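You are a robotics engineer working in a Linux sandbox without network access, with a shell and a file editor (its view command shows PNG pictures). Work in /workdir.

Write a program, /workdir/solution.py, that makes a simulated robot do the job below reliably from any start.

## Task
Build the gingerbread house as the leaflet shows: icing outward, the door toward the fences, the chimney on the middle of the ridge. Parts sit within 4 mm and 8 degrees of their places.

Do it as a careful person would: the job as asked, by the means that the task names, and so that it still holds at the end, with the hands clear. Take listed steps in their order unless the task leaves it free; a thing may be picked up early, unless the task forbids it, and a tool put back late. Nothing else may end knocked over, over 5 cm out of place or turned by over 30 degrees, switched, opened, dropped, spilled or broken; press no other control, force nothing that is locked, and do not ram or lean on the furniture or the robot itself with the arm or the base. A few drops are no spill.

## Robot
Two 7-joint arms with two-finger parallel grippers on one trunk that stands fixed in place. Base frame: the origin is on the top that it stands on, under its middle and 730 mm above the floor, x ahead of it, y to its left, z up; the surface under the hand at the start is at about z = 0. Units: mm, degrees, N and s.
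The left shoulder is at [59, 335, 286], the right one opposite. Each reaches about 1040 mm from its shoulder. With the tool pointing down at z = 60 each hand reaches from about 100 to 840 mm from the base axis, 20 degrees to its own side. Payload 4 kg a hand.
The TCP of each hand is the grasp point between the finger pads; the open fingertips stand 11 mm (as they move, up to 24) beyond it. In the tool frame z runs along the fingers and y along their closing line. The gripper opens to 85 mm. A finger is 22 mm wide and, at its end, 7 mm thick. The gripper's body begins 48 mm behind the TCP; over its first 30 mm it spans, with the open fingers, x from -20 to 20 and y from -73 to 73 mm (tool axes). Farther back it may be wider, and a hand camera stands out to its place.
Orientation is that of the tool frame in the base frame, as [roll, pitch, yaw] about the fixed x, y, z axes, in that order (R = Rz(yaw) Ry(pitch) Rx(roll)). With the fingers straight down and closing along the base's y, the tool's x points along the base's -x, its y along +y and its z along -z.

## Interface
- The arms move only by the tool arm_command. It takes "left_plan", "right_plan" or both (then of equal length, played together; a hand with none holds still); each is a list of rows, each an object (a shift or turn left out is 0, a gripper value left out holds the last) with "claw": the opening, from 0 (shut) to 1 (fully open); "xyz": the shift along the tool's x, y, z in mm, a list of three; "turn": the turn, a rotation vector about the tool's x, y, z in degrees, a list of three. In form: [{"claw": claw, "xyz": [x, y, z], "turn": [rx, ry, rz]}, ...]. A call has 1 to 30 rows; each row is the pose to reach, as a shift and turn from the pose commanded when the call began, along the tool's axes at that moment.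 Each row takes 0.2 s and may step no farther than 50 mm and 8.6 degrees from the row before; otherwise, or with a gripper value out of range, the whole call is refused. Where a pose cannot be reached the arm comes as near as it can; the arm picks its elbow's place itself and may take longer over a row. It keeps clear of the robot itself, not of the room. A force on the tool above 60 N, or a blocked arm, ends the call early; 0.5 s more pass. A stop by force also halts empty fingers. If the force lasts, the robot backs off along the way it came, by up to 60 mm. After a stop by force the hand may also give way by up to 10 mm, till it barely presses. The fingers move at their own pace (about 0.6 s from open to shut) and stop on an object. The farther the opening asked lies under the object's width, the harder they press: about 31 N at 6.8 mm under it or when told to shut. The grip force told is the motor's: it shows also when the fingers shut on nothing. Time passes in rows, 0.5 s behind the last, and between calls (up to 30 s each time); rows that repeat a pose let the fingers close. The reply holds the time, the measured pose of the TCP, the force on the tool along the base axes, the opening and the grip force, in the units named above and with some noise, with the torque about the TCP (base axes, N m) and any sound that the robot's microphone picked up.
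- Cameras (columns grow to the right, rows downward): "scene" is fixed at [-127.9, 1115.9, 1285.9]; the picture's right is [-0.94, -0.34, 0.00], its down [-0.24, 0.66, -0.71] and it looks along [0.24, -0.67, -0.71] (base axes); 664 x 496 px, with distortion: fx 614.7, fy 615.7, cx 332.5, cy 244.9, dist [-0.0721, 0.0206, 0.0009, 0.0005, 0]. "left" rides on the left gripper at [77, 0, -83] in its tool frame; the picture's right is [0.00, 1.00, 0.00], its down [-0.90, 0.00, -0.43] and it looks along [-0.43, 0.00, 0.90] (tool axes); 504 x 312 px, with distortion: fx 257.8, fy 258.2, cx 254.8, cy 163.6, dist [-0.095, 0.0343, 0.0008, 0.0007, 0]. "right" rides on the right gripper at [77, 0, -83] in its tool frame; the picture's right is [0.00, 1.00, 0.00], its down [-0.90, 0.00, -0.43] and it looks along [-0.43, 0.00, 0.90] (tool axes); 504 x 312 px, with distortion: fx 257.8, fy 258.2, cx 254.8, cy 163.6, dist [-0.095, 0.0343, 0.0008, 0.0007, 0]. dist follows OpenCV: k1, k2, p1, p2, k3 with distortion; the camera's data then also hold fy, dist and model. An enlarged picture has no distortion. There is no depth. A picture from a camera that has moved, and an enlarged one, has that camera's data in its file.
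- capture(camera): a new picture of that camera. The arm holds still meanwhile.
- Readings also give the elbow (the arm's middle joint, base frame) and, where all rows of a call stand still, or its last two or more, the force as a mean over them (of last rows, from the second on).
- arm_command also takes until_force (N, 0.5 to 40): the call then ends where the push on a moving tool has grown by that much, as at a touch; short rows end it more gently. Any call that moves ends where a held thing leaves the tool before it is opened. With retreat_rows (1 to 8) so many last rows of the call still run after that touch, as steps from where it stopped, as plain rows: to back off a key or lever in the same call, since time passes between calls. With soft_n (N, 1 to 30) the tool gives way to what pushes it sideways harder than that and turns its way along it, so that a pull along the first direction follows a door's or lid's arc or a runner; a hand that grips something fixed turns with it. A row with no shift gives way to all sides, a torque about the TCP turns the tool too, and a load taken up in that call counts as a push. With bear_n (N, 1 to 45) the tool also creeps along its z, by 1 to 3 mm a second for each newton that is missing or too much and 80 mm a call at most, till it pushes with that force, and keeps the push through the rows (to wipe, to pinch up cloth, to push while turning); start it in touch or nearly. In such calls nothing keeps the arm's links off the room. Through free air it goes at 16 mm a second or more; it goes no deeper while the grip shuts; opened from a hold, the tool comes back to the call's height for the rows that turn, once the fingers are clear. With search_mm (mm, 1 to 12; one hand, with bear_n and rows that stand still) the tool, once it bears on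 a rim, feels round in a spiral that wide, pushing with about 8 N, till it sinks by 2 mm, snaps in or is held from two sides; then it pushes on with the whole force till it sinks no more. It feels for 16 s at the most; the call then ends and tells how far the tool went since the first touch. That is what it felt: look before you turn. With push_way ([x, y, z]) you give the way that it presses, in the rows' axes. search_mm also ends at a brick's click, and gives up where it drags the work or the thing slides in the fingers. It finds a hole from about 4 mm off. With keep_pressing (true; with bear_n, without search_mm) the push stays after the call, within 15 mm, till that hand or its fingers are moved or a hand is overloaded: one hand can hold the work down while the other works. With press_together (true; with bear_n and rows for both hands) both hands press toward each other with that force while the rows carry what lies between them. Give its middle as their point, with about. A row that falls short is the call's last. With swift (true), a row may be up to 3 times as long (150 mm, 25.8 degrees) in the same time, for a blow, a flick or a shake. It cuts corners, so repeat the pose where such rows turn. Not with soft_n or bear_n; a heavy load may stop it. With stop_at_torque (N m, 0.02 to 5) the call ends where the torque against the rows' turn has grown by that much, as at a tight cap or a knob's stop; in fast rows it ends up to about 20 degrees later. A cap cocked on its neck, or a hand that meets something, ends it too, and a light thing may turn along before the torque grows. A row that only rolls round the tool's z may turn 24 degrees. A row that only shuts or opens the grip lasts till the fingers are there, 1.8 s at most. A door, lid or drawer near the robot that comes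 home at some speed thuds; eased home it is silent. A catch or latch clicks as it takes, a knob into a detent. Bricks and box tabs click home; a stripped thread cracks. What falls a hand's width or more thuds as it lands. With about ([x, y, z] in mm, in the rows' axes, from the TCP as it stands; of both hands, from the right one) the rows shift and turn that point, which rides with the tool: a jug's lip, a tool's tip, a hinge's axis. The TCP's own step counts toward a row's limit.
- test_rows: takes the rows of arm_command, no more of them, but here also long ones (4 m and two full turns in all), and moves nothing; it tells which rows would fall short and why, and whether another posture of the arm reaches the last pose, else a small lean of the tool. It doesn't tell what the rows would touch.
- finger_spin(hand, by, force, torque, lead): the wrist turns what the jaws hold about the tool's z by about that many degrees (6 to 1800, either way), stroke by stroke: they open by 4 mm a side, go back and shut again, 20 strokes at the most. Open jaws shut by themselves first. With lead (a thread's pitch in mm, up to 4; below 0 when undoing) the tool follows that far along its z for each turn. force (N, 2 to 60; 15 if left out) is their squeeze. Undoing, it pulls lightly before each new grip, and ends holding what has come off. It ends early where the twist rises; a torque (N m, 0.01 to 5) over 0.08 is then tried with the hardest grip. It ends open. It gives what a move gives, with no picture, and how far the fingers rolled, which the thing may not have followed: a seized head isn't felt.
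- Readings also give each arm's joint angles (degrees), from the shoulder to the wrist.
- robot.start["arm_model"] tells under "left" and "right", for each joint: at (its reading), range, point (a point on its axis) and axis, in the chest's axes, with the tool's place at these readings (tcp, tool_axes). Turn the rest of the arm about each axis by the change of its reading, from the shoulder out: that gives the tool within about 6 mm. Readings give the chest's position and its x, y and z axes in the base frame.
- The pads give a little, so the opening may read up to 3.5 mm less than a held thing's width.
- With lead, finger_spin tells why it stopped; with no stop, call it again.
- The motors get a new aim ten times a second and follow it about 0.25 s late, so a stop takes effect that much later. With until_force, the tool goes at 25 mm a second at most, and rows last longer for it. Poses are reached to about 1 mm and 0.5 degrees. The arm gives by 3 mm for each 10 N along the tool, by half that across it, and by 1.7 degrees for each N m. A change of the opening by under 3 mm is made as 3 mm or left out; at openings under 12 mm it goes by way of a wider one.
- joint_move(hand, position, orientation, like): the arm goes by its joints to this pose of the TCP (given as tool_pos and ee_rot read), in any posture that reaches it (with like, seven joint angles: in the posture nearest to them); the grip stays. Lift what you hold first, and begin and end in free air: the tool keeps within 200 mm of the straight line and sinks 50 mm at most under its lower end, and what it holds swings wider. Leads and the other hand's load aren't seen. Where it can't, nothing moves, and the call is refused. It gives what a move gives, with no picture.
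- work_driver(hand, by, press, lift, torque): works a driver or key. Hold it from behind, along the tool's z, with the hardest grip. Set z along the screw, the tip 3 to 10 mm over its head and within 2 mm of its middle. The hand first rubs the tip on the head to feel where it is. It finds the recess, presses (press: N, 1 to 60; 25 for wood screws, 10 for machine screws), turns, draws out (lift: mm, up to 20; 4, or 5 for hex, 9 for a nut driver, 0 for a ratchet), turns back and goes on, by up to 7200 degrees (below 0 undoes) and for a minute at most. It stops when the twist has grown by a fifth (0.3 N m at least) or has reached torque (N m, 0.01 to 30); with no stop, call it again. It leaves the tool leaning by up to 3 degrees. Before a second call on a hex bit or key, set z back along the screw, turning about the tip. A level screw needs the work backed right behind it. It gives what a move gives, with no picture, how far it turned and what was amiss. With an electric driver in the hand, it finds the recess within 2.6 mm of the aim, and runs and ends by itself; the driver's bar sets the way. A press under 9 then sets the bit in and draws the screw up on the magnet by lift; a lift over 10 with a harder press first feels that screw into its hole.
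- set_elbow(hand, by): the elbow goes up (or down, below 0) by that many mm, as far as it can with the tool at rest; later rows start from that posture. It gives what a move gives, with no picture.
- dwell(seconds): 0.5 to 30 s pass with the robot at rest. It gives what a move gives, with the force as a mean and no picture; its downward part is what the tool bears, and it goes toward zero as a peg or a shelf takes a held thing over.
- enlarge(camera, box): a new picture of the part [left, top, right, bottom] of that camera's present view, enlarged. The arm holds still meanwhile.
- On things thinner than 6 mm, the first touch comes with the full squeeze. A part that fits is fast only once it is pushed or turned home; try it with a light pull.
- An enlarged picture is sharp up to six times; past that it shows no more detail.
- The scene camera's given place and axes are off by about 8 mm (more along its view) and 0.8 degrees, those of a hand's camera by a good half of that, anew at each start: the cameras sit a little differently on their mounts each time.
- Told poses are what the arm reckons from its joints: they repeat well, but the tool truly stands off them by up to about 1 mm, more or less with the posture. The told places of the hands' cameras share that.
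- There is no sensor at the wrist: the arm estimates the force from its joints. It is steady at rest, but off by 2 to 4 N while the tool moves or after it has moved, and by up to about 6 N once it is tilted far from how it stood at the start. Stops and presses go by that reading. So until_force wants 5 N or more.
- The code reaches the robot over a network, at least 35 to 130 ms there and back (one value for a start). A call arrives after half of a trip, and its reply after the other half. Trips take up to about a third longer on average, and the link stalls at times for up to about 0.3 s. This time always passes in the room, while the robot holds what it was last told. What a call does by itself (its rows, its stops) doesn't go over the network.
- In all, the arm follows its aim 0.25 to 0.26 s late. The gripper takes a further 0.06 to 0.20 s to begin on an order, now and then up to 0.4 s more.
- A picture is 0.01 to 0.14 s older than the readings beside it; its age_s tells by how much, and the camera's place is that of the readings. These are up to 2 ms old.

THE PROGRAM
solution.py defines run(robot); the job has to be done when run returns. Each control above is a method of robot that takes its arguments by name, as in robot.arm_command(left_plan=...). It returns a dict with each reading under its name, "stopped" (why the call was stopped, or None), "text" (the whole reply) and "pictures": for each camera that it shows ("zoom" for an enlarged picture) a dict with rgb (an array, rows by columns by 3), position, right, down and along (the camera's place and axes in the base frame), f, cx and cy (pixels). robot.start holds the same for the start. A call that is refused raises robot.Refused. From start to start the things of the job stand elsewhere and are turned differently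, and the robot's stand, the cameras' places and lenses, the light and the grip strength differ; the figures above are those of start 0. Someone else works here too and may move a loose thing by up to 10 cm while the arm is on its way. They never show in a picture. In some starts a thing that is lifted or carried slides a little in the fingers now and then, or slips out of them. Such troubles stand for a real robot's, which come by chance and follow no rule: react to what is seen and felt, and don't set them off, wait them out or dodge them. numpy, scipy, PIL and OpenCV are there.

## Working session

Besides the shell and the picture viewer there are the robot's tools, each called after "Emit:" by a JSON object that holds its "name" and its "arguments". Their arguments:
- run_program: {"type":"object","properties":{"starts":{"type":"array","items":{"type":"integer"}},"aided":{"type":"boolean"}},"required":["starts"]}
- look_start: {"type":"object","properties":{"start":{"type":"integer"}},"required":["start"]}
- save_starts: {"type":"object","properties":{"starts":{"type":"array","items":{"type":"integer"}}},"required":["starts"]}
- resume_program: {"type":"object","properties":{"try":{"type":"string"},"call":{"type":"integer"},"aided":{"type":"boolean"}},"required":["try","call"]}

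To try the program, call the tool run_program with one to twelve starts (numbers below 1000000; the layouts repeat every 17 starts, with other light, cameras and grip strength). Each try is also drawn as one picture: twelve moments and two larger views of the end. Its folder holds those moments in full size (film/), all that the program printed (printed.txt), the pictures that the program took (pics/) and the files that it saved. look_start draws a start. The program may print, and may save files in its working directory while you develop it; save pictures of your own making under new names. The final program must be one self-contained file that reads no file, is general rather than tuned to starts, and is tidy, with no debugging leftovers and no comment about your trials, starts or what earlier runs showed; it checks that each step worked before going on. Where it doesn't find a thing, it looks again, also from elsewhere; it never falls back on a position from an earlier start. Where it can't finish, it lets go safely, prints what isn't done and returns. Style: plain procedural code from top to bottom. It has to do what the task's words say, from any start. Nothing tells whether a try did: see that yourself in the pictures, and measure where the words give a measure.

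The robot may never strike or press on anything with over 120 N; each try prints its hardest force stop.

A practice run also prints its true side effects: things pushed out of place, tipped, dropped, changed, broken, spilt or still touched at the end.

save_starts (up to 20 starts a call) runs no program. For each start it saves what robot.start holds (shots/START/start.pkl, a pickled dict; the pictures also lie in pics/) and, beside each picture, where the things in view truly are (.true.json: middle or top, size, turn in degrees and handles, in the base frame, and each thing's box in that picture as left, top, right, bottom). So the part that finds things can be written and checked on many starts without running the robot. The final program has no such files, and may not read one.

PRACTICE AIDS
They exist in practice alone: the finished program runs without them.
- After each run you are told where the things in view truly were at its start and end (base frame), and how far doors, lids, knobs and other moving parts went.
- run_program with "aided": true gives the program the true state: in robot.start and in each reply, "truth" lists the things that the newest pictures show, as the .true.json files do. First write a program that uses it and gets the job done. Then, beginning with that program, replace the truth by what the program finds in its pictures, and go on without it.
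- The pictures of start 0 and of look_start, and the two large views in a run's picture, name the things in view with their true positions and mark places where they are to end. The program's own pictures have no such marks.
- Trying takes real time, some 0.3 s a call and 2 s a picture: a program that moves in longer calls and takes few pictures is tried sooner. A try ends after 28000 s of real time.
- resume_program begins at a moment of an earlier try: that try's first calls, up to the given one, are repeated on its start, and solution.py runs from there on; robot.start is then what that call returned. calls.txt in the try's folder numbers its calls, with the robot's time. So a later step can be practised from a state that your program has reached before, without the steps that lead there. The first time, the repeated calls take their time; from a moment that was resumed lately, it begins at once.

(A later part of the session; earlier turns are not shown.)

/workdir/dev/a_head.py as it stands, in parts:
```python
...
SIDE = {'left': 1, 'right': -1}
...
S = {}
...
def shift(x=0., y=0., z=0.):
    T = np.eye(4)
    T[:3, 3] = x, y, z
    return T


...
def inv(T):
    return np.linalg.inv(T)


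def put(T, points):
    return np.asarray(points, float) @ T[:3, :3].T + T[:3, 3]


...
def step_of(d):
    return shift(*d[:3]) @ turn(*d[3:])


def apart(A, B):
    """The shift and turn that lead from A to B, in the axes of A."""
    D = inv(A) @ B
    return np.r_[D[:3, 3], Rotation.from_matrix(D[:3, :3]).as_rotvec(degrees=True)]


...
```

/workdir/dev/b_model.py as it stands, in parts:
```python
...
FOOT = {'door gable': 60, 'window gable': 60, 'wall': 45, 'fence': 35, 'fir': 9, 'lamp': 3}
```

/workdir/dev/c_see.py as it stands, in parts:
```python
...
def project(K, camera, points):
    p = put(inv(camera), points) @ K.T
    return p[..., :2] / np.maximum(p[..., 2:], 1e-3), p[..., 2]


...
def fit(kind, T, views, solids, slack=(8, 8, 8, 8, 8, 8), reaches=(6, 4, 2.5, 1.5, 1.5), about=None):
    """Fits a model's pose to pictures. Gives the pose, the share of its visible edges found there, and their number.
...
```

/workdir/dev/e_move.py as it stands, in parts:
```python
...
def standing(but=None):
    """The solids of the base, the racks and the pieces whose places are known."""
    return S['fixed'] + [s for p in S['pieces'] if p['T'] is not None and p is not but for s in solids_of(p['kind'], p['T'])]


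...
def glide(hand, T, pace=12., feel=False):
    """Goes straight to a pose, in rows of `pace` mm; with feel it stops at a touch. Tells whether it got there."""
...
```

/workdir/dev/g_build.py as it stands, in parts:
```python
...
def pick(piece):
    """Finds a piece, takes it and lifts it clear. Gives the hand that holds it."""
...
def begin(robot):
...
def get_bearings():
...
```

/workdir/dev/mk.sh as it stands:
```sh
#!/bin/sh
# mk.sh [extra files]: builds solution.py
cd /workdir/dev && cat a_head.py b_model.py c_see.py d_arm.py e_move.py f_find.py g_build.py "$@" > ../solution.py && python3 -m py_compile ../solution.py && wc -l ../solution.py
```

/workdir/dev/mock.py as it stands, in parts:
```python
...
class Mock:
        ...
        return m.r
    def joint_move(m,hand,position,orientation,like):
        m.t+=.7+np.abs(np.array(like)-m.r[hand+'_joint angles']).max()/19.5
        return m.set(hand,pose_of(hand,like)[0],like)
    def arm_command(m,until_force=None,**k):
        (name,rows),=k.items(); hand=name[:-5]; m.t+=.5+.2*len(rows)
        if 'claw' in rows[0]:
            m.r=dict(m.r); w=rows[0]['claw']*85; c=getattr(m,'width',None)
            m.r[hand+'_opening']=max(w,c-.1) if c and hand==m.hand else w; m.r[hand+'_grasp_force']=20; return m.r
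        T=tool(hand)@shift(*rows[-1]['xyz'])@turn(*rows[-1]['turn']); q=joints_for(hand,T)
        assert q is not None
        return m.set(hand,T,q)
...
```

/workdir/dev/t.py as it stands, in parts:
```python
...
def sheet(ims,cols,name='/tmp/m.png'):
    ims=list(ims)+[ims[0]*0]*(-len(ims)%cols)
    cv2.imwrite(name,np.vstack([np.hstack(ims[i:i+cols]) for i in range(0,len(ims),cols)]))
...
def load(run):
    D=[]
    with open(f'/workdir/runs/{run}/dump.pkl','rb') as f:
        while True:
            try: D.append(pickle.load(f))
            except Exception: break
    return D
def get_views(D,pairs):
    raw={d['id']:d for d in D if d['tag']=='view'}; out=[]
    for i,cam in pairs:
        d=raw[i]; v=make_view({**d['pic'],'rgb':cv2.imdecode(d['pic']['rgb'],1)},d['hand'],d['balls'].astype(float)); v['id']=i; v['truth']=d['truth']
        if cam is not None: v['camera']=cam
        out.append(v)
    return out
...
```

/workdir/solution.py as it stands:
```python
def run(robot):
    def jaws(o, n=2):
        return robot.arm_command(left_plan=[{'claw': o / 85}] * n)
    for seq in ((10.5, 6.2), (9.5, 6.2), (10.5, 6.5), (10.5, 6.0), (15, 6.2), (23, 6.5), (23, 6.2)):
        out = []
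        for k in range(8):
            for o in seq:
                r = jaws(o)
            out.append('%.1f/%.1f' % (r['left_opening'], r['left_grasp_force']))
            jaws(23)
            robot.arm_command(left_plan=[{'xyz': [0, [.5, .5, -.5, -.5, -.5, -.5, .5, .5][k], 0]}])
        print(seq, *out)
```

Emit:
{"name": "resume_program", "arguments": {"try": "020_start97", "call": 431, "aided": true}}

```text
start 97: the program ran to its end; ended at 960 s after 224 calls; force stops 0; side effects: none; picture: runs/024_start97/film.png
truly, at the start (base frame, mm): door gable middle [470.0, 240.0, 76.0], turned -90.0 degrees; window gable middle [472.0, -300.0, 76.0], turned -90.0 degrees; gingerbread wall middle [412.0, 230.0, 49.0], turned -90.0 degrees; gingerbread wall middle [412.0, -290.0, 49.0], turned -90.0 degrees; gingerbread fir middle [357.0, 290.0, 53.0], turned -90.0 degrees; gingerbread fir middle [357.0, -350.0, 53.0], turned -90.0 degrees; gingerbread fence middle [357.0, 180.0, 32.0], turned -90.0 degrees; gingerbread fence middle [357.0, -240.0, 32.0], turned -90.0 degrees; gingerbread roof middle [248.0, 216.0, 25.0], turned 74.0 degrees; gingerbread roof middle [232.0, -312.0, 25.0], turned -88.0 degrees; gingerbread chimney middle [429.0, 323.0, 36.0], turned -132.0 degrees; red t-shirt middle [669.0, -317.0, 31.0], its own corners (two of the hem, then the upper outer ends) [[646.0, -346.0, 1.0], [654.0, -283.0, 1.0], [645.0, -230.0, 1.0], [707.0, -356.0, 1.0]], the middle of its top edge [681.0, -295.0, 58.0], 20% lying open; gingerbread leaflet middle [666.0, 17.0, 133.0], turned -91.0 degrees; slotted base middle [332.0, -30.0, 23.0], turned -90.0 degrees; pastry board middle [357.0, -30.0, 13.0], turned -90.0 degrees;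 folded blue t-shirt middle [658.0, -566.0, 31.0], turned -91.0 degrees
truly, at the end (base frame, mm): door gable middle [315.0, -30.0, 84.0], turned -90.0 degrees; window gable middle [417.0, -30.0, 84.0], turned 90.0 degrees; gingerbread wall middle [367.0, -87.0, 57.0], turned 0.0 degrees; gingerbread fir middle [282.0, 68.0, 61.0], turned -90.0 degrees; gingerbread fir middle [282.0, -128.0, 61.0], turned -90.0 degrees; gingerbread fence middle [356.0, 180.0, 32.0], turned -90.0 degrees; gingerbread fence middle [357.0, -240.0, 32.0], turned -90.0 degrees; gingerbread roof middle [366.0, 14.0, 127.0], turned 90.0 degrees; gingerbread roof middle [367.0, -74.0, 127.0], turned -90.0 degrees; gingerbread chimney middle [367.0, -30.0, 170.0], turned 90.0 degrees; candy lamp middle [279.0, 10.0, 58.0], turned 29.0 degrees; slotted base middle [332.0, -30.0, 23.0], turned -90.0 degrees; pastry board middle [357.0, -30.0, 13.0], turned -90.0 degrees; gingerbread leaflet middle [666.0, 17.0, 133.0], turned -91.0 degrees
(10.5, 6.2) 6.8/3.9 6.8/3.0 6.8/4.8 7.2/1.5 6.8/1.4 6.8/3.1 6.8/0.1 6.8/2.4
(9.5, 6.2) 5.2/1.3 6.8/0.2 6.8/0.1 6.4/0.0 5.6/0.5 6.4/0.1 5.6/0.4 6.4/0.1
(10.5, 6.5) 6.8/0.0 5.2/1.1 6.0/0.3 6.0/0.1 6.8/0.1 6.0/0.1 5.6/0.0 5.6/0.8
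(10.5, 6.0) 6.0/0.1 6.0/0.0 6.0/0.1 6.0/0.0 6.0/0.2 6.0/0.0 6.0/0.2 5.6/0.0
(15, 6.2) 5.6/0.7 6.0/0.2 6.0/0.0 6.0/0.1 6.0/0.0 6.0/0.0 6.0/0.1 6.4/0.1
(23, 6.5) 6.8/0.0 5.6/0.4 6.0/0.5 6.4/0.0 6.4/0.0 7.2/0.1 6.0/0.1 6.4/0.0
(23, 6.2) 7.2/0.2 6.0/0.1 6.4/0.0 6.8/0.1 5.6/0.2 6.0/0.1 6.0/0.1 6.0/0.0
```

```bash
cd /workdir/dev; cat > z_sq.py <<'E'

import pickle as _p
_R = []
_PLANS = [(6.2,), (10.5, 6.2), (6.7,), (10.5, 6.7), (15, 6.2), (12, 6.45)]
def squeeze(hand, width):
    rob, dice, home = S['robot'], np.random.default_rng(int(S['reading']['t'] * 10)), S['aim'][hand]
    def go(o):
        r = S['reading'] = rob.arm_command(**{hand + '_plan': [{'claw': o / 85}] * 2}); S['jaws'][hand] = o
        return r['t'], r[hand + '_opening'], r[hand + '_grasp_force']
    for k in range(45):
        plan, off = _PLANS[dice.integers(len(_PLANS))], dice.uniform(-1.3, 1.3)
        glide(hand, home @ shift(y=off))
        t = S['reading']['t']
        got = [go(o) for o in plan] + [go(plan[-1])]
        _R.append((S['now'], hand, k, plan, off, t, got))
        go(23)
        if max(g[2] for g in got) > 12 or min(g[1] for g in got) < 5.7: break
    _p.dump(_R, open('sq.pkl', 'wb'))
    return False
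def run(robot):
    begin(robot); get_bearings()
    for p in S['pieces']:
        if p['kind'] in ('roof', 'chimney', 'lamp'): continue
        S['now'] = p['name']
        try: pick(p)
        except Hitch as h: pass
        S['claimed'] = {hand: [] for hand in SIDE}
E
./mk.sh z_sq.py
```

```text
1716 ../solution.py
```

Emit:
{"name": "run_program", "arguments": {"starts": [97,3,21,46,60], "aided": true}}

```text
start 97: the program ran to its end; ended at 1120 s after 883 calls; force stops 0; side effects: none; picture: runs/025_start97/film.png
truly, at the start (base frame, mm): door gable middle [470.0, 240.0, 76.0], turned -90.0 degrees; window gable middle [472.0, -300.0, 76.0], turned -90.0 degrees; gingerbread wall middle [412.0, 230.0, 49.0], turned -90.0 degrees; gingerbread wall middle [412.0, -290.0, 49.0], turned -90.0 degrees; gingerbread fir middle [357.0, 290.0, 53.0], turned -90.0 degrees; gingerbread fir middle [357.0, -350.0, 53.0], turned -90.0 degrees; gingerbread fence middle [357.0, 180.0, 32.0], turned -90.0 degrees; gingerbread fence middle [357.0, -240.0, 32.0], turned -90.0 degrees; gingerbread roof middle [248.0, 216.0, 25.0], turned 74.0 degrees; gingerbread roof middle [232.0, -312.0, 25.0], turned -88.0 degrees; gingerbread chimney middle [429.0, 323.0, 36.0], turned -132.0 degrees; red t-shirt middle [669.0, -317.0, 31.0], its own corners (two of the hem, then the upper outer ends) [[646.0, -346.0, 1.0], [654.0, -283.0, 1.0], [645.0, -230.0, 1.0], [707.0, -356.0, 1.0]], the middle of its top edge [681.0, -295.0, 58.0], 20% lying open; gingerbread leaflet middle [666.0, 17.0, 133.0], turned -91.0 degrees; slotted base middle [332.0, -30.0, 23.0], turned -90.0 degrees; pastry board middle [357.0, -30.0, 13.0], turned -90.0 degrees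; folded blue t-shirt middle [658.0, -566.0, 31.0], turned -91.0 degrees
truly, at the end (base frame, mm): door gable middle [470.0, 240.0, 76.0], turned -90.0 degrees; window gable middle [472.0, -301.0, 76.0], turned -90.0 degrees; gingerbread wall middle [415.0, 230.0, 49.0], turned -90.0 degrees; gingerbread wall middle [411.0, -291.0, 49.0], turned -90.0 degrees; gingerbread fir middle [356.0, 290.0, 53.0], turned -90.0 degrees; gingerbread fir middle [360.0, -350.0, 53.0], turned -90.0 degrees; gingerbread fence middle [355.0, 180.0, 32.0], turned -90.0 degrees; gingerbread fence middle [355.0, -240.0, 32.0], turned -90.0 degrees; gingerbread roof middle [248.0, 216.0, 25.0], turned 74.0 degrees; gingerbread roof middle [232.0, -312.0, 25.0], turned -88.0 degrees; gingerbread chimney middle [429.0, 323.0, 36.0], turned -132.0 degrees; candy lamp middle [267.0, -385.0, 50.0], turned -90.0 degrees; slotted base middle [332.0, -30.0, 23.0], turned -90.0 degrees; pastry board middle [357.0, -30.0, 13.0], turned -90.0 degrees; red t-shirt middle [669.0, -317.0, 31.0], its own corners (two of the hem, then the upper outer ends) [[646.0, -346.0, 1.0], [654.0, -283.0, 1.0], [645.0, -230.0, 1.0], [707.0, -356.0, 1.0]], the middle of its top edge [681.0, -295.0, 58.0], 20% lying open; spider plant middle [590.0, 636.0, 376.0], turned -90.0 degrees
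truly, parts that move: top right linen drawer slides from 0 (shut) to 304 (open) mm: 0 at the start, 0 to 0 on the way, 0 at the end

start 3: the program ran to its end; ended at 1408 s after 1108 calls; force stops 0; side effects: none; picture: runs/025_start3/film.png
truly, at the start (base frame, mm): door gable middle [470.0, 240.0, 76.0], turned -90.0 degrees; window gable middle [472.0, -300.0, 76.0], turned -90.0 degrees; gingerbread wall middle [412.0, 230.0, 49.0], turned -90.0 degrees; gingerbread wall middle [412.0, -290.0, 49.0], turned -90.0 degrees; gingerbread fir middle [357.0, 290.0, 53.0], turned -90.0 degrees; gingerbread fir middle [357.0, -350.0, 53.0], turned -90.0 degrees; gingerbread fence middle [357.0, 180.0, 32.0], turned -90.0 degrees; gingerbread fence middle [357.0, -240.0, 32.0], turned -90.0 degrees; gingerbread roof middle [212.0, 216.0, 25.0], turned 158.0 degrees; gingerbread roof middle [230.0, -267.0, 25.0], turned -110.0 degrees; gingerbread chimney middle [357.0, 361.0, 36.0], turned 62.0 degrees; slotted base middle [332.0, -30.0, 23.0], turned -90.0 degrees; gingerbread leaflet middle [649.0, -31.0, 133.0], turned -88.0 degrees; pastry board middle [357.0, -30.0, 13.0], turned -90.0 degrees; red t-shirt middle [669.0, -317.0, 31.0], its own corners (two of the hem, then the upper outer ends) [[646.0, -346.0, 1.0], [654.0, -283.0, 1.0], [645.0, -230.0, 4.0], [707.0, -356.0, 1.0]], the middle of its top edge [681.0, -296.0, 58.0], 19% lying open
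truly, at the end (base frame, mm): door gable middle [470.0, 241.0, 76.0], turned -90.0 degrees; window gable middle [472.0, -301.0, 76.0], turned -90.0 degrees; gingerbread wall middle [411.0, 230.0, 49.0], turned -90.0 degrees; gingerbread wall middle [412.0, -290.0, 49.0], turned -89.0 degrees; gingerbread fir middle [357.0, 290.0, 53.0], turned -90.0 degrees; gingerbread fir middle [358.0, -350.0, 53.0], turned -90.0 degrees; gingerbread fence middle [356.0, 180.0, 32.0], turned -90.0 degrees; gingerbread fence middle [357.0, -241.0, 32.0], turned -90.0 degrees; gingerbread roof middle [212.0, 216.0, 25.0], turned 158.0 degrees; gingerbread roof middle [230.0, -267.0, 25.0], turned -110.0 degrees; gingerbread chimney middle [357.0, 361.0, 36.0], turned 62.0 degrees; candy lamp middle [267.0, -385.0, 50.0], turned -90.0 degrees; slotted base middle [332.0, -30.0, 23.0], turned -90.0 degrees; pastry board middle [357.0, -30.0, 13.0], turned -90.0 degrees; red t-shirt middle [669.0, -317.0, 31.0], its own corners (two of the hem, then the upper outer ends) [[646.0, -346.0, 1.0], [654.0, -283.0, 1.0], [645.0, -230.0, 4.0], [707.0, -356.0, 1.0]], the middle of its top edge [681.0, -296.0, 58.0], 19% lying open; gingerbread leaflet middle [649.0, -31.0, 133.0], turned -88.0 degrees
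truly, parts that move: top right linen drawer slides from 0 (shut) to 304 (open) mm: 0 at the start, 0 to 0 on the way, 0 at the end

start 21: the program ran to its end; ended at 963 s after 720 calls; force stops 0; side effects: none; picture: runs/025_start21/film.png
truly, at the start (base frame, mm): door gable middle [470.0, 240.0, 76.0], turned -90.0 degrees; window gable middle [472.0, -300.0, 76.0], turned -90.0 degrees; gingerbread wall middle [412.0, 230.0, 49.0], turned -90.0 degrees; gingerbread wall middle [412.0, -290.0, 49.0], turned -90.0 degrees; gingerbread fir middle [357.0, 290.0, 53.0], turned -90.0 degrees; gingerbread fir middle [357.0, -350.0, 53.0], turned -90.0 degrees; gingerbread fence middle [357.0, 180.0, 32.0], turned -90.0 degrees; gingerbread fence middle [357.0, -240.0, 32.0], turned -90.0 degrees; gingerbread roof middle [201.0, 233.0, 24.0], turned -66.0 degrees; gingerbread roof middle [250.0, -274.0, 25.0], turned 45.0 degrees; gingerbread chimney middle [262.0, 356.0, 36.0], turned 165.0 degrees; candy lamp middle [267.0, -385.0, 50.0], turned -90.0 degrees; red t-shirt middle [669.0, -317.0, 31.0], its own corners (two of the hem, then the upper outer ends) [[646.0, -346.0, 1.0], [654.0, -283.0, 1.0], [645.0, -230.0, 5.0], [707.0, -356.0, 1.0]], the middle of its top edge [682.0, -296.0, 58.0], 19% lying open; slotted base middle [332.0, -30.0, 23.0], turned -90.0 degrees; pastry board middle [357.0, -30.0, 13.0], turned -90.0 degrees; gingerbread leaflet middle [666.0, -17.0, 133.0], turned -88.0 degrees
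truly, at the end (base frame, mm): door gable middle [470.0, 240.0, 76.0], turned -90.0 degrees; window gable middle [472.0, -300.0, 76.0], turned -90.0 degrees; gingerbread wall middle [411.0, 230.0, 49.0], turned -90.0 degrees; gingerbread wall middle [412.0, -290.0, 49.0], turned -90.0 degrees; gingerbread fir middle [357.0, 291.0, 53.0], turned -90.0 degrees; gingerbread fir middle [357.0, -350.0, 53.0], turned -90.0 degrees; gingerbread fence middle [356.0, 180.0, 32.0], turned -90.0 degrees; gingerbread fence middle [358.0, -240.0, 32.0], turned -90.0 degrees; gingerbread roof middle [198.0, 233.0, 23.0], turned -67.0 degrees; gingerbread roof middle [250.0, -274.0, 25.0], turned 45.0 degrees; gingerbread chimney middle [262.0, 356.0, 36.0], turned 165.0 degrees; slotted base middle [332.0, -30.0, 23.0], turned -90.0 degrees; pastry board middle [357.0, -30.0, 13.0], turned -90.0 degrees; red t-shirt middle [669.0, -317.0, 31.0], its own corners (two of the hem, then the upper outer ends) [[646.0, -346.0, 1.0], [654.0, -283.0, 1.0], [645.0, -230.0, 5.0], [707.0, -356.0, 1.0]], the middle of its top edge [682.0, -296.0, 58.0], 19% lying open; spider plant middle [590.0, 636.0, 376.0], turned -90.0 degrees; gingerbread leaflet middle [666.0, -17.0, 133.0], turned -88.0 degrees
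truly, parts that move: top right linen drawer slides from 0 (shut) to 304 (open) mm: 0 at the start, 0 to 0 on the way, 0 at the end

start 46: the program ran to its end; ended at 1096 s after 859 calls; force stops 0; side effects: none; picture: runs/025_start46/film.png
truly, at the start (base frame, mm): door gable middle [470.0, 240.0, 76.0], turned -90.0 degrees; window gable middle [472.0, -300.0, 76.0], turned -90.0 degrees; gingerbread wall middle [412.0, 230.0, 49.0], turned -90.0 degrees; gingerbread wall middle [412.0, -290.0, 49.0], turned -90.0 degrees; gingerbread fir middle [357.0, 290.0, 53.0], turned -90.0 degrees; gingerbread fir middle [357.0, -350.0, 53.0], turned -90.0 degrees; gingerbread fence middle [357.0, 180.0, 32.0], turned -90.0 degrees; gingerbread fence middle [357.0, -240.0, 32.0], turned -90.0 degrees; gingerbread roof middle [248.0, 216.0, 25.0], turned 74.0 degrees; gingerbread roof middle [232.0, -312.0, 25.0], turned -88.0 degrees; gingerbread chimney middle [429.0, 323.0, 36.0], turned -132.0 degrees; red t-shirt middle [669.0, -317.0, 31.0], its own corners (two of the hem, then the upper outer ends) [[646.0, -346.0, 1.0], [654.0, -283.0, 1.0], [645.0, -230.0, 1.0], [707.0, -356.0, 1.0]], the middle of its top edge [681.0, -295.0, 58.0], 20% lying open; gingerbread leaflet middle [666.0, 17.0, 133.0], turned -91.0 degrees; slotted base middle [332.0, -30.0, 23.0], turned -90.0 degrees; pastry board middle [357.0, -30.0, 13.0], turned -90.0 degrees
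truly, at the end (base frame, mm): door gable middle [471.0, 240.0, 76.0], turned -90.0 degrees; window gable middle [472.0, -300.0, 76.0], turned -90.0 degrees; gingerbread wall middle [413.0, 230.0, 49.0], turned -90.0 degrees; gingerbread wall middle [412.0, -290.0, 49.0], turned -90.0 degrees; gingerbread fir middle [357.0, 290.0, 53.0], turned -90.0 degrees; gingerbread fir middle [357.0, -350.0, 53.0], turned -89.0 degrees; gingerbread fence middle [358.0, 180.0, 32.0], turned -90.0 degrees; gingerbread fence middle [356.0, -240.0, 32.0], turned -90.0 degrees; gingerbread roof middle [248.0, 216.0, 25.0], turned 74.0 degrees; gingerbread roof middle [232.0, -312.0, 25.0], turned -88.0 degrees; gingerbread chimney middle [429.0, 323.0, 36.0], turned -132.0 degrees; candy lamp middle [267.0, -385.0, 50.0], turned -90.0 degrees; slotted base middle [332.0, -30.0, 23.0], turned -90.0 degrees; pastry board middle [357.0, -30.0, 13.0], turned -90.0 degrees; red t-shirt middle [669.0, -317.0, 31.0], its own corners (two of the hem, then the upper outer ends) [[646.0, -346.0, 1.0], [654.0, -283.0, 1.0], [645.0, -230.0, 1.0], [707.0, -356.0, 1.0]], the middle of its top edge [681.0, -295.0, 58.0], 20% lying open; gingerbread leaflet middle [666.0, 17.0, 133.0], turned -91.0 degrees
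truly, parts that move: top right linen drawer slides from 0 (shut) to 304 (open) mm: 0 at the start, 0 to 0 on the way, 0 at the end

start 60: the program ran to its end; ended at 1209 s after 960 calls; force stops 0; side effects: none; picture: runs/025_start60/film.png
truly, at the start (base frame, mm): door gable middle [470.0, 240.0, 76.0], turned -90.0 degrees; window gable middle [472.0, -300.0, 76.0], turned -90.0 degrees; gingerbread wall middle [412.0, 230.0, 49.0], turned -90.0 degrees; gingerbread wall middle [412.0, -290.0, 49.0], turned -90.0 degrees; gingerbread fir middle [357.0, 290.0, 53.0], turned -90.0 degrees; gingerbread fir middle [357.0, -350.0, 53.0], turned -90.0 degrees; gingerbread fence middle [357.0, 180.0, 32.0], turned -90.0 degrees; gingerbread fence middle [357.0, -240.0, 32.0], turned -90.0 degrees; gingerbread roof middle [214.0, 225.0, 25.0], turned 90.0 degrees; gingerbread roof middle [267.0, -265.0, 25.0], turned 0.0 degrees; gingerbread chimney middle [398.0, 353.0, 36.0], turned 156.0 degrees; candy lamp middle [267.0, -385.0, 50.0], turned -90.0 degrees; gingerbread leaflet middle [632.0, 108.0, 133.0], turned -87.0 degrees; red t-shirt middle [669.0, -317.0, 31.0], its own corners (two of the hem, then the upper outer ends) [[646.0, -346.0, 1.0], [654.0, -283.0, 1.0], [645.0, -230.0, 1.0], [707.0, -356.0, 1.0]], the middle of its top edge [681.0, -295.0, 58.0], 20% lying open; slotted base middle [332.0, -30.0, 23.0], turned -90.0 degrees; pastry board middle [357.0, -30.0, 13.0], turned -90.0 degrees
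truly, at the end (base frame, mm): door gable middle [471.0, 240.0, 76.0], turned -90.0 degrees; window gable middle [471.0, -300.0, 76.0], turned -90.0 degrees; gingerbread wall middle [413.0, 230.0, 49.0], turned -90.0 degrees; gingerbread wall middle [411.0, -290.0, 49.0], turned -90.0 degrees; gingerbread fir middle [357.0, 290.0, 53.0], turned -89.0 degrees; gingerbread fir middle [356.0, -349.0, 53.0], turned -90.0 degrees; gingerbread fence middle [357.0, 180.0, 32.0], turned -90.0 degrees; gingerbread fence middle [356.0, -240.0, 32.0], turned -90.0 degrees; gingerbread roof middle [214.0, 225.0, 25.0], turned 90.0 degrees; gingerbread roof middle [267.0, -265.0, 25.0], turned 0.0 degrees; gingerbread chimney middle [399.0, 353.0, 36.0], turned 156.0 degrees; candy lamp middle [266.0, -385.0, 50.0], turned -90.0 degrees; slotted base middle [332.0, -30.0, 23.0], turned -90.0 degrees; pastry board middle [357.0, -30.0, 13.0], turned -90.0 degrees; red t-shirt middle [669.0, -317.0, 31.0], its own corners (two of the hem, then the upper outer ends) [[646.0, -346.0, 1.0], [654.0, -283.0, 1.0], [645.0, -230.0, 1.0], [707.0, -356.0, 1.0]], the middle of its top edge [681.0, -295.0, 58.0], 20% lying open; folded blue t-shirt middle [592.0, -562.0, 31.0], turned -91.0 degrees
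truly, parts that move: top right linen drawer slides from 0 (shut) to 304 (open) mm: 0 at the start, 0 to 0 on the way, 0 at the end
```

```bash
cd /workdir/dev; cat > sq.py <<'E'
import pickle,glob,sys,numpy as np,collections
R=[]
for f in sorted(glob.glob(f'/workdir/runs/{sys.argv[1]}_start*/sq.pkl')):
    R+=[(f.split('start')[1].split('/')[0],)+r for r in pickle.load(open(f,'rb'))]
by=collections.defaultdict(list)
for s,name,hand,k,plan,off,t,got in R:
    bad=max(g[2] for g in got)>12 or min(g[1] for g in got)<5.7
    by[plan].append((bad,got[-2][2],got[-1][2],got[-2][1],max(g[2] for g in got)>12))
    if bad: print(s,name[:10],k,plan,'%.1f'%off,' '.join('%.1fs %.1f/%.1f'%(g[0]-t,g[1],g[2]) for g in got))
for p,v in by.items():
    v=np.array(v,float); ok=v[v[:,0]==0]
    print(p,len(v),'bad',int(v[:,0].sum()),'hard',int(v[:,4].sum()),'f1',np.percentile(ok[:,1],[5,25,50,75,95]).round(1),'f2',np.percentile(ok[:,2],[5,25,50,75,95]).round(1))
E
python3 sq.py 025
```

```text
21 left wall 0 (12, 6.45) -0.8 1.2s 11.5/0.0 2.4s 5.9/22.4 3.3s 5.6/22.8
21 right wall 2 (6.7,) -1.1 1.6s 6.5/21.4 2.6s 6.5/21.2
21 left fir 9 (10.5, 6.7) 1.2 1.4s 10.4/0.0 3.0s 6.5/22.6 4.0s 6.5/22.2
21 right fir 4 (10.5, 6.2) -1.2 1.4s 10.4/0.2 3.1s 5.9/24.5 4.1s 5.9/24.6
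21 left fence 2 (10.5, 6.2) -1.2 1.2s 10.4/0.0 2.9s 5.6/25.5 4.0s 5.6/26.0
21 right fenc 7 (12, 6.45) 1.1 1.4s 11.5/0.1 2.5s 5.9/23.3 3.5s 5.6/22.9
3 left wall 23 (12, 6.45) -0.5 1.2s 11.6/0.0 2.6s 5.6/21.2 3.6s 5.6/20.5
3 right wall 3 (6.2,) -1.1 1.2s 6.0/23.2 2.2s 6.0/23.5
3 right fir 12 (6.2,) -0.9 1.2s 6.0/23.2 2.2s 6.0/23.0
3 left fence 4 (10.5, 6.7) 1.1 1.2s 10.8/0.0 2.7s 6.4/20.1 3.7s 6.4/19.8
3 right fenc 23 (15, 6.2) 1.2 1.2s 14.4/0.1 2.6s 6.4/23.6 3.6s 6.4/23.2
46 left wall 2 (6.2,) -0.1 1.5s 6.4/20.2 2.5s 6.4/20.6
46 right wall 13 (15, 6.2) 0.3 1.3s 14.4/0.1 2.5s 6.0/22.1 3.5s 6.0/21.7
46 left fir 9 (15, 6.2) -1.3 1.3s 15.2/0.0 2.5s 6.4/22.0 3.5s 6.4/22.2
46 right fir 28 (15, 6.2) -0.9 1.2s 14.4/0.0 2.6s 6.4/22.4 3.6s 6.4/22.5
46 left fence 3 (12, 6.45) -0.7 1.2s 11.6/0.2 2.3s 7.6/0.7 3.8s 6.0/20.6
46 right fenc 1 (15, 6.2) -0.2 1.2s 15.2/0.1 2.3s 6.0/22.7 3.3s 6.0/22.5
60 window gab 29 (15, 6.2) 0.5 1.1s 14.4/0.1 2.3s 7.0/0.3 3.3s 5.9/29.7
60 left wall 15 (15, 6.2) -0.9 1.2s 15.5/0.0 2.8s 6.3/30.6 3.8s 6.3/30.1
60 right wall 2 (10.5, 6.2) 0.2 1.4s 10.0/0.1 2.9s 5.5/32.4 3.8s 5.5/32.8
60 right fir 29 (15, 6.2) -0.4 1.2s 14.4/0.1 2.3s 5.9/28.5 3.3s 5.9/29.4
60 left fence 1 (15, 6.2) 1.2 1.1s 15.5/0.1 2.3s 5.9/29.5 3.3s 5.9/29.9
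60 right fenc 0 (6.7,) -0.9 1.9s 5.9/26.0 2.9s 5.9/26.0
97 left wall 5 (6.2,) 1.2 1.4s 6.0/27.1 2.3s 6.0/26.7
97 left fir 0 (10.5, 6.2) 1.2 1.2s 10.4/0.0 3.0s 6.0/28.4 4.0s 6.0/28.7
97 right fir 2 (10.5, 6.2) 0.9 1.2s 10.0/0.0 2.7s 6.0/30.3 3.6s 6.0/29.9
97 left fence 2 (15, 6.2) -0.8 1.2s 14.4/0.1 2.4s 4.8/26.9 3.4s 4.8/27.0
97 right fenc 9 (6.2,) 1.2 1.2s 7.2/1.1 2.6s 4.8/28.0
(6.7,) 138 bad 2 hard 2 f1 [0.  0.1 0.2 1.4 2.8] f2 [0.  0.  0.2 1.5 2.8]
(15, 6.2) 135 bad 10 hard 10 f1 [0.1 1.5 3.  4.  4.8] f2 [0.1 1.5 3.1 3.8 5.1]
(10.5, 6.7) 125 bad 2 hard 2 f1 [0.  0.1 0.9 2.4 3.5] f2 [0.  0.1 1.1 2.3 3.3]
(12, 6.45) 133 bad 4 hard 4 f1 [0.  0.1 1.3 3.  3.9] f2 [0.  0.1 1.5 2.8 4. ]
(6.2,) 140 bad 5 hard 5 f1 [0.  1.9 3.4 4.1 4.9] f2 [0.1 1.9 3.6 4.  4.8]
(10.5, 6.2) 136 bad 5 hard 5 f1 [0.6 2.  3.2 3.7 4.6] f2 [0.5 2.1 3.2 3.9 4.6]
```

```bash
cd /workdir/dev; cat >> sq.py <<'E'
rows=[]
prev=0
for s,name,hand,k,plan,off,t,got in R:
    if k==0: prev=0
    rows.append((max(g[2] for g in got)>12,abs(off),abs(off-prev),'gable' in name,plan[-1],k)); prev=off
A=np.array(rows,float)
for g in (0,1):
  B=A[A[:,3]==g]
  for col,edges in ((1,(0,.4,.8,1.05,1.4)),(2,(0,.4,.8,1.2,1.7,3)),(5,(0,1,3,10,20,50))):
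    print('gable' if g else 'other',col,['%.1f-: %d/%d'%(a,B[(B[:,col]>=a)&(B[:,col]<b),0].sum(),((B[:,col]>=a)&(B[:,col]<b)).sum()) for a,b in zip(edges,edges[1:])])
for s in ('97','3'):
  for n in ('left wall','right fence'):
    print(s,n,' | '.join('%.1f %s:%.1f/%.1f'%(r[5],r[4][-1],*r[7][-1][1:]) for r in R if r[0]==s and r[1]==n))
E
python3 sq.py 025 | tail -10; grep -h -A1 "squeeze True [56]" ../runs/020_*/log.txt | grep held | sed 's/.*moved \[ *//' | awk '{print $1}' | python3 -c "
import sys,numpy as np
x=np.array([float(l) for l in sys.stdin]); print(len(x),x.mean(),x.std(),np.percentile(abs(x),[50,75,90,97]))"
```

```text
other 1 ['0.0-: 5/115', '0.4-: 2/110', '0.8-: 7/74', '1.1-: 13/73']
other 2 ['0.0-: 4/119', '0.4-: 4/89', '0.8-: 7/81', '1.2-: 6/52', '1.7-: 6/31']
other 5 ['0.0-: 3/30', '1.0-: 8/52', '3.0-: 9/105', '10.0-: 3/83', '20.0-: 4/102']
gable 1 ['0.0-: 0/136', '0.4-: 1/129', '0.8-: 0/82', '1.1-: 0/88']
gable 2 ['0.0-: 0/116', '0.4-: 1/98', '0.8-: 0/91', '1.2-: 0/72', '1.7-: 0/58']
gable 5 ['0.0-: 0/10', '1.0-: 0/20', '3.0-: 0/70', '10.0-: 0/100', '20.0-: 1/235']
97 left wall 0.8 6.2:7.2/3.7 | -0.8 6.2:6.8/3.5 | -0.6 6.2:7.2/0.0 | 0.3 6.7:6.8/1.5 | -0.4 6.2:6.8/4.0 | 1.2 6.2:6.0/26.7
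97 right fence 0.2 6.2:6.8/3.3 | 0.4 6.7:7.2/0.7 | -1.0 6.2:6.8/1.5 | -0.1 6.2:6.8/3.5 | 0.2 6.7:7.2/0.1 | -0.0 6.45:6.8/1.8 | 0.1 6.7:6.8/1.1 | -0.3 6.45:6.8/3.1 | 0.9 6.2:6.8/4.2 | 1.2 6.2:4.8/28.0
3 left wall -0.6 6.45:6.8/3.1 | 1.1 6.2:6.8/4.0 | -1.1 6.2:6.8/2.5 | 1.1 6.7:6.8/1.2 | 1.1 6.7:7.2/0.0 | -0.9 6.2:6.8/1.5 | -0.9 6.7:7.6/0.0 | 0.9 6.7:7.2/0.1 | 0.5 6.2:6.8/1.4 | 0.8 6.7:7.6/0.0 | 0.0 6.7:7.2/0.0 | -1.2 6.2:6.8/3.6 | -0.5 6.2:6.8/1.4 | -0.9 6.7:7.2/0.6 | 0.7 6.45:6.8/1.6 | -1.0 6.2:6.8/3.0 | -0.8 6.2:6.8/4.2 | 0.5 6.7:6.8/1.7 | -0.1 6.7:6.8/0.6 | 1.1 6.45:6.8/2.8 | 0.2 6.7:7.2/0.0 | 1.0 6.7:6.8/0.3 | -1.1 6.2:6.8/1.7 | -0.5 6.45:5.6/20.5
3 right fence -0.4 6.2:6.8/3.7 | -0.3 6.2:6.8/4.4 | -0.5 6.2:7.2/0.1 | -0.3 6.45:6.8/1.1 | -1.0 6.2:6.8/2.7 | 0.6 6.45:7.2/0.1 | -1.1 6.2:6.8/2.6 | 0.1 6.2:6.8/3.8 | -0.3 6.7:7.2/0.1 | 0.7 6.7:6.8/0.5 | 1.0 6.2:6.8/2.6 | 0.4 6.2:6.8/4.1 | 0.8 6.2:6.8/4.5 | 0.3 6.2:7.2/0.0 | 0.1 6.7:6.8/1.7 | 0.2 6.7:7.6/0.1 | 0.9 6.7:7.6/0.5 | 0.6 6.7:7.2/0.4 | 0.2 6.2:6.8/1.0 | 0.3 6.2:6.8/3.0 | 0.2 6.45:7.2/0.0 | 1.0 6.7:6.8/2.3 | 0.4 6.2:6.8/3.4 | 1.2 6.2:6.4/23.2
98 2.956122448979592 28.140195908716137 [0.6   0.9   1.23  1.809]
```

```bash
cd /workdir/dev; cat > cen.py <<'E'
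exec(open('/workdir/dev/t.py').read())
import glob
al=[]
for run in sorted(glob.glob(f'/workdir/runs/{sys.argv[1]}_start*')):
    D=load(run.split('/')[-1]); out={'left':[],'right':[]}; new=False
    for d in D:
        if d['tag']=='piece': new=True
        if d['tag']=='fit' and d['about'] is not None and new and d['kind'] in FOOT and d['kind']!='lamp':
            new=False; hand=next(iter(d['state']['held']))
            def off(T):
                P=inv(d['about'])@T; n=np.cross(P[:3,1],P[:3,2]); return (n@P[:3,3])/n[1]
            own=get_own=None
            S.update(d['state']); V=[v for v in get_views(D,d['views']) if v['hand']==hand]
            V[0]['camera']=V[0]['told']@step_of(S['mount'][hand])
            o=fit(d['kind'],d['T'],V,standing(S['held'][hand]),(.1,2,.1,.1,.1,.1),(2.5,1.5,1.5),d['about'])[0]
            out[hand].append((off(d['starts'][0]),off(d['T']),off(o)))
    for h in SIDE:
        a=np.array(out[h]); al.append(a[:4]); print(run.split('_')[-1],h,'believed',a[:,0].round(1),'both',a[:,1].round(1),'own',a[:,2].round(1))
E
python3 cen.py 020
```

```text
start105 left believed [ 0.6 -0.2 -0.2 -0.2] both [-0.2  0.2 -0.5  0.3] own [-0.1 -0.  -0.3  0.4]
start105 right believed [ 0.1 -0.2  0.4 -0.2] both [ 0.4 -0.   0.6  0.4] own [ 0.3 -0.5  0.8  0.5]
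start113 left believed [ 0.2 -0.3 -0.1] both [-0.2 -0.6 -0.3] own [-0.1 -0.6  0.5]
start113 right believed [ 0.2 -0.3  0.2 -0.7 -0.3] both [ 1.  -0.1  1.  -0.4 -0.7] own [ 1.7 -0.1  1.5 -1.  -1.3]
start121 left believed [ 0.3 -0.4 -0.1  0.6] both [0.2 0.6 0.1 0.4] own [-0.7  0.3 -0.7 -0.5]
start121 right believed [ 0.3 -0.   0.2  0. ] both [ 0.3 -0.3  0.1  0.1] own [-0.5 -0.9  0.9 -0.8]
start129 left believed [ 0.2 -0.4 -0.3  0.1] both [-0.2  0.1 -0.4  0.9] own [ 0.1 -0.5 -0.3  1.1]
start129 right believed [ 0.3 -0.3  0.1 -0.5] both [ 0.4 -0.7 -0.3 -0.9] own [ 0.4 -1.1 -0.6 -1.3]
start137 left believed [-0.1 -0.   0.1 -0.3] both [-0.3 -0.1  0.6 -0.6] own [-0.3 -1.   0.5 -0.5]
start137 right believed [-0.3  0.   0.6 -0.5] both [-0.5 -0.3  0.3 -0.3] own [-1.1  0.3  0.6 -1. ]
start145 left believed [ 0.4 -0.1 -0.2  0.1] both [0.6 0.4 0.4 0.6] own [-0.3  0.5 -0.2 -0.1]
start145 right believed [ 0.4  0.3 -0.5 -0.7] both [-0.4 -0.4 -0.8 -0.9] own [-1.1 -0.3 -1.5 -1.8]
start153 left believed [-0.6  0.   0.1 -0.6] both [-1.  -0.4  0.8 -0.6] own [-0.4 -0.7  0.9 -0.3]
start153 right believed [ 0.  -0.1 -0.  -0.1] both [0.9 0.7 0.3 0.4] own [0.2 1.1 0.2 0.3]
start169 left believed [-0.1  0.4 -0.6 -0.5] both [ 0.1 -0.3  0.1  0. ] own [-1.   0.4 -1.  -0.8]
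start169 right believed [ 0.   0.3  0.1 -0.1] both [ 0.  -0.7  0.2 -0. ] own [-0.9 -1.5  1.1  0.9]
start73 left believed [ 0.7 -0.2  0.2 -0.7] both [-0.1  0.7 -0.1 -0.1] own [ 0.3  0.2 -0.9 -1. ]
start73 right believed [-0.2 -0.  -0.4 -0.4] both [ 0.7  0.7  0.1 -0.4] own [ 1.4  1.3  0.8 -0.8]
start81 left believed [ 0.5 -0.1  0.2  0.2] both [-0.6 -0.5 -0.6  0.6] own [ 0.  -0.6  0.2 -0.2]
start81 right believed [-0.1 -0.7 -0.2  0.6] both [0.4 0.4 0.1 0.4] own [ 1.1  0.7 -0.9  1.4]
start89 left believed [-0.1 -0.  -0.3  0.1] both [ 0.8  0.7  0.6 -0.5] own [0.2 1.1 0.  0.2]
start89 right believed [-0.1  0.3  0.6 -0.6] both [-0.8  0.1  0.9 -0.6] own [-1.3  0.4  1.7 -1.3]
start97 left believed [ 0.1 -0.3  0.5  0.1] both [ 0.8 -0.3  0.7  0.8] own [ 1.4 -0.9  1.5  1.4]
start97 right believed [-0.2  0.2 -0.5] both [-0.6  0.3 -1. ] own [-0.3  1.2 -0.6]
```

```bash
cd /workdir/dev; cat > cen2.py <<'E'
exec(open('/workdir/dev/t.py').read())
ims=[]
for run,H in (('020_start97','left'),('020_start89','right')):
    D=load(run); new=False; n=0
    for d in D:
        if d['tag']=='piece': new=True
        if d['tag']=='fit' and d['about'] is not None and new and d['kind'] in FOOT and d['kind']!='lamp':
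            new=False; hand=next(iter(d['state']['held']))
            if hand!=H or n==4: continue
            n+=1
            S.update(d['state']); v=[v for v in get_views(D,d['views']) if v['hand']==hand][0]
            cam=v['told']@step_of(S['mount'][hand]); print(run,d['kind'],apart(d['about'],v['told']), v['K'][0,0])
            pts=put(d['about'],[(x,y,z) for x,z in ((11,10),(11,0),(11,-10),(11,-20)) for y in (-3.5,0,3.5)])
            px=project(v['K'],cam,pts)[0]; c=px[4]; z=1100/v['K'][0,0]*1.3
            im=cv2.warpAffine(v['image'][...,::-1].copy(),np.array([[z,0,190-c[0]*z],[0,z,190-c[1]*z]]),(380,380),flags=cv2.INTER_CUBIC)
            for p in px: cv2.circle(im,tuple(((p-c)*z+190).round().astype(int).tolist()),2,(0,255,0),-1)
            ims.append(im)
sheet(ims,4)
E
python3 cen2.py
```

```text
020_start97 door gable [ 76.51   1.03 -95.67 -20.07 -19.98  88.42] 242.2
020_start97 wall [ 76.06  -0.5  -95.67 -19.96 -20.11  88.37] 243.4
020_start97 fir [ 76.45   1.11 -95.44 -20.03 -19.99  88.41] 289.8
020_start97 fence [ 76.6    0.68 -95.75 -20.08 -19.95  88.43] 294.5
020_start89 window gable [ 76.09  -1.34 -93.96 -19.97 -19.94  88.43] 515.6
020_start89 wall [ 75.38   0.15 -94.21 -19.85 -20.03  88.4 ] 242.8
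020_start89 fir [ 77.2    1.22 -94.23 -20.   -20.02  88.35] 272.1
020_start89 fence [ 76.16  -1.38 -94.39 -19.87 -19.92  88.44] 275.0
```

View /tmp/m.png

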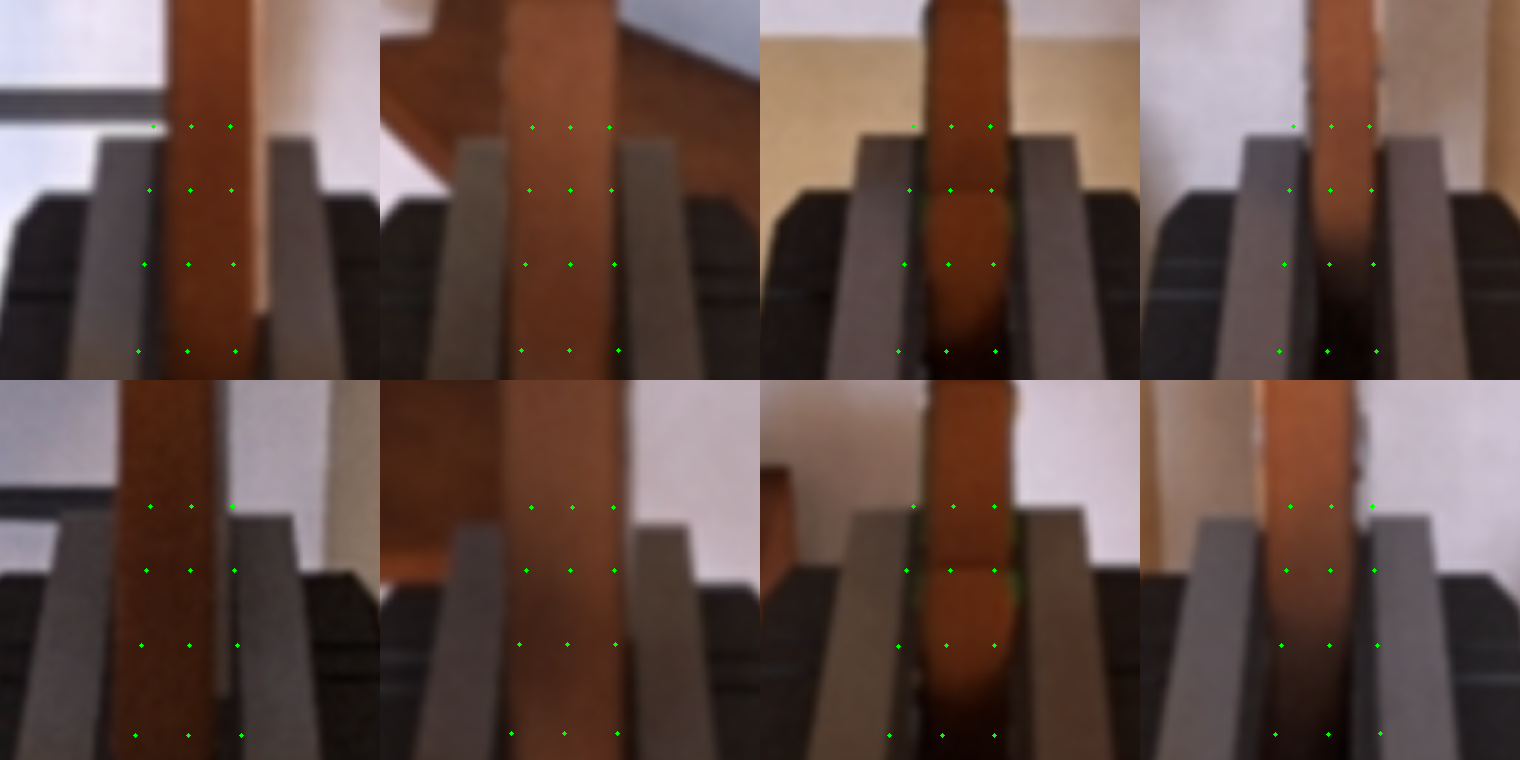

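```bash
cd /workdir/dev; cat > cen3.py <<'E'
exec(open('/workdir/dev/t.py').read())
for run in ('020_start97','020_start89'):
  D=load(run); raw={d['id']:d for d in D if d['tag']=='view'}
  for H in SIDE:
    last=None
    for d in D:
        if d['tag']=='fit' and d['about'] is not None and H in d['state']['held']:
            T=d['about']@shift(z=-12); i=[i for i,_ in d['views'] if raw[i]['hand']==H][0]; p=raw[i]['pic']
            if last==d['kind'] and i%8>1: continue
            last=d['kind']
            R=np.array([p['right'],p['down'],p['along']]).T
            print(run[4:],H,d['kind'][:5],T[:3,3].round(),'yaw %4.0f'%np.degrees(np.arctan2(T[1,0],T[0,0])),'off base',np.array(p['position'])-put(T,[77,0,-83]),'tool',put(inv(T),p['position']),'age',p.get('age_s'))
E
python3 cen3.py | cut -c1-150 | head -44; cat ../start0/pics/000_left.json
```

```text
start97 left door  [317. -30. 169.] yaw  -90 off base [-1.03  0.49  0.67] tool [ 76.51   1.03 -83.67] age 0.018
start97 left door  [317. -30. 146.] yaw  -90 off base [-0.82  0.84  0.44] tool [ 76.16   0.82 -83.43] age 0.02
start97 left wall [367.  26. 205.] yaw   25 off base [-1.07  0.06  0.67] tool [ 76.06  -0.5  -83.67] age 0.022
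start97 left wall [368.  26.  88.] yaw    0 off base [-0.8  0.2  0.5] tool [ 76.2   -0.19 -83.51] age 0.025
start97 left chimn [367. -31. 221.] yaw  -90 off base [-0.96  0.85  0.57] tool [ 76.14   0.96 -83.56] age 0.041
start97 left chimn [368. -30. 198.] yaw  -90 off base [-0.73  0.63  0.6 ] tool [ 76.36   0.72 -83.6 ] age 0.03
start97 left fir [282.  68. 150.] yaw  -90 off base [-1.11  0.54  0.44] tool [ 76.45   1.11 -83.44] age 0.023
start97 left fir [282.  67.  86.] yaw  -90 off base [-0.66  0.45  0.48] tool [ 76.54   0.65 -83.48] age 0.031
start97 left fence [245.  34. 119.] yaw  -90 off base [-0.68  0.5   0.69] tool [ 76.6    0.68 -83.75] age 0.027
start97 left fence [246.  36.  82.] yaw  -90 off base [-0.67  0.69  0.5 ] tool [ 76.38   0.68 -83.58] age 0.017
start97 left fence [245.  40.  83.] yaw  -90 off base [-1.18  0.59  0.67] tool [ 76.41   1.19 -83.66] age 0.02
start97 left fence [247.  41.  58.] yaw  -90 off base [-0.85  0.57  0.51] tool [ 76.43   0.84 -83.51] age 0.041
start97 left fence [247.  38.  78.] yaw  -91 off base [-1.01  0.2   0.51] tool [ 76.84   1.02 -83.51] age 0.028
start97 left fence [247.  40.  64.] yaw  -91 off base [-0.55  0.37  0.81] tool [ 76.75   0.57 -83.85] age 0.034
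start97 right windo [416. -31. 169.] yaw   90 off base [-0.14 -1.44 -1.07] tool [ 75.56  -0.14 -81.93] age 0.036
start97 right windo [417. -29. 137.] yaw   90 off base [-0.41 -1.66 -0.9 ] tool [ 75.33  -0.41 -82.11] age 0.048
start97 right wall [366. -87. 204.] yaw   25 off base [-0.28 -1.43 -0.93] tool [ 76.14   1.18 -82.06] age 0.042
start97 right wall [369. -86.  86.] yaw   -0 off base [-0.4  -1.51 -0.4 ] tool [ 76.61   1.51 -82.6 ] age 0.046
start97 right roof [366.  28. 171.] yaw  127 off base [-0.32 -1.45 -0.56] tool [ 76.51  -0.65 -81.64] age 0.047
start97 right roof [366.  29. 149.] yaw  127 off base [-0.01 -1.29 -0.56] tool [ 76.45  -0.33 -81.74] age 0.019
start97 right fir [ 282. -128.  150.] yaw   90 off base [-0.19 -1.44 -0.57] tool [ 75.56  -0.19 -82.43] age 0.043
start97 right lamp [274.  10. 176.] yaw  180 off base [-0.09 -1.16 -0.53] tool [ 77.26  -1.16 -82.54] age 0.032
start97 right lamp [277.  11. 114.] yaw -180 off base [-0.19 -1.58 -0.83] tool [ 77.47  -1.58 -82.3 ] age 0.02
start89 left door  [316. -30. 170.] yaw  -90 off base [0.05 1.05 0.87] tool [ 75.95  -0.04 -83.87] age 0.039
start89 left door  [318. -30. 147.] yaw  -90 off base [-0.18  1.14  0.94] tool [ 75.85   0.19 -83.93] age 0.055
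start89 left wall [366.  27. 206.] yaw -155 off base [0.02 0.98 0.7 ] tool [ 76.57   0.89 -83.7 ] age 0.044
start89 left wall [369.  26.  98.] yaw -155 off base [0.09 0.76 0.67] tool [ 76.59   0.65 -83.67] age 0.022
start89 left wall [368.  26.  79.] yaw -180 off base [0.1  1.09 0.91] tool [ 76.9    1.07 -83.92] age 0.024
start89 left chimn [366. -34. 221.] yaw  -90 off base [0.22 0.84 0.54] tool [ 76.02  -0.22 -83.22] age 0.035
start89 left chimn [367. -36. 191.] yaw  -90 off base [0.15 1.05 0.63] tool [ 75.79  -0.16 -83.17] age 0.036
start89 left fir [281.  69. 151.] yaw  -90 off base [-0.07  0.9   0.9 ] tool [ 76.1    0.06 -83.9 ] age 0.035
start89 left fence [244.  35. 119.] yaw   90 off base [0.01 0.38 0.5 ] tool [ 77.3    0.02 -83.55] age 0.025
start89 left fence [245.  35.  83.] yaw   90 off base [0.12 1.   0.83] tool [ 77.87   0.13 -83.96] age 0.028
start89 right windo [416. -29. 170.] yaw   90 off base [-1.34 -0.92 -1.02] tool [ 76.09  -1.34 -81.96] age 0.029
start89 right windo [417. -29. 145.] yaw   90 off base [-1.06 -0.74 -0.46] tool [ 76.26  -1.05 -82.53] age 0.031
start89 right wall [366. -86. 205.] yaw   25 off base [-1.4  -0.82 -0.8 ] tool [ 75.38   0.15 -82.21] age 0.052
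start89 right wall [366. -86.  78.] yaw   -0 off base [-1.36 -0.49 -0.9 ] tool [ 75.63   0.49 -82.1 ] age 0.047
start89 right roof [367.  27. 173.] yaw  -90 off base [-1.3  -0.07 -0.66] tool [ 76.63   1.3  -82.45] age 0.042
start89 right roof [366.  29. 145.] yaw  -90 off base [-1.45 -0.25 -0.82] tool [ 76.66   1.45 -82.21] age 0.053
start89 right roof [372. -86. 177.] yaw   35 off base [-1.44 -0.42 -0.83] tool [ 75.55   0.02 -82.09] age 0.05
start89 right fir [ 282. -128.  151.] yaw  -90 off base [-1.22 -0.19 -0.77] tool [ 77.2    1.22 -82.23] age 0.026
start89 right fir [ 282. -128.  104.] yaw  -90 off base [-1.11 -0.41 -0.63] tool [ 77.42   1.1  -82.37] age 0.051
start89 right lamp [274.  11. 177.] yaw  180 off base [-1.15 -0.68 -0.63] tool [ 78.29  -0.69 -82.79] age 0.049
start89 right lamp [276.  10. 116.] yaw -178 off base [-1.09 -0.11 -0.76] tool [ 78.28  -0.08 -82.66] age 0.038
{"position": [356.9, 153.1, 366.8], "right": [0.0013, 1.0, 0.0005], "down": [0.9027, -0.0014, 0.4304], "along": [0.4304, -0.0001, -0.9027], "f": 257.8, "cx": 254.8, "cy": 163.6, "fy": 258.2, "dist": [-0.095, 0.0343, 0.0008, 0.0007, 0], "model": "radial", "age_s": 0.052}
```

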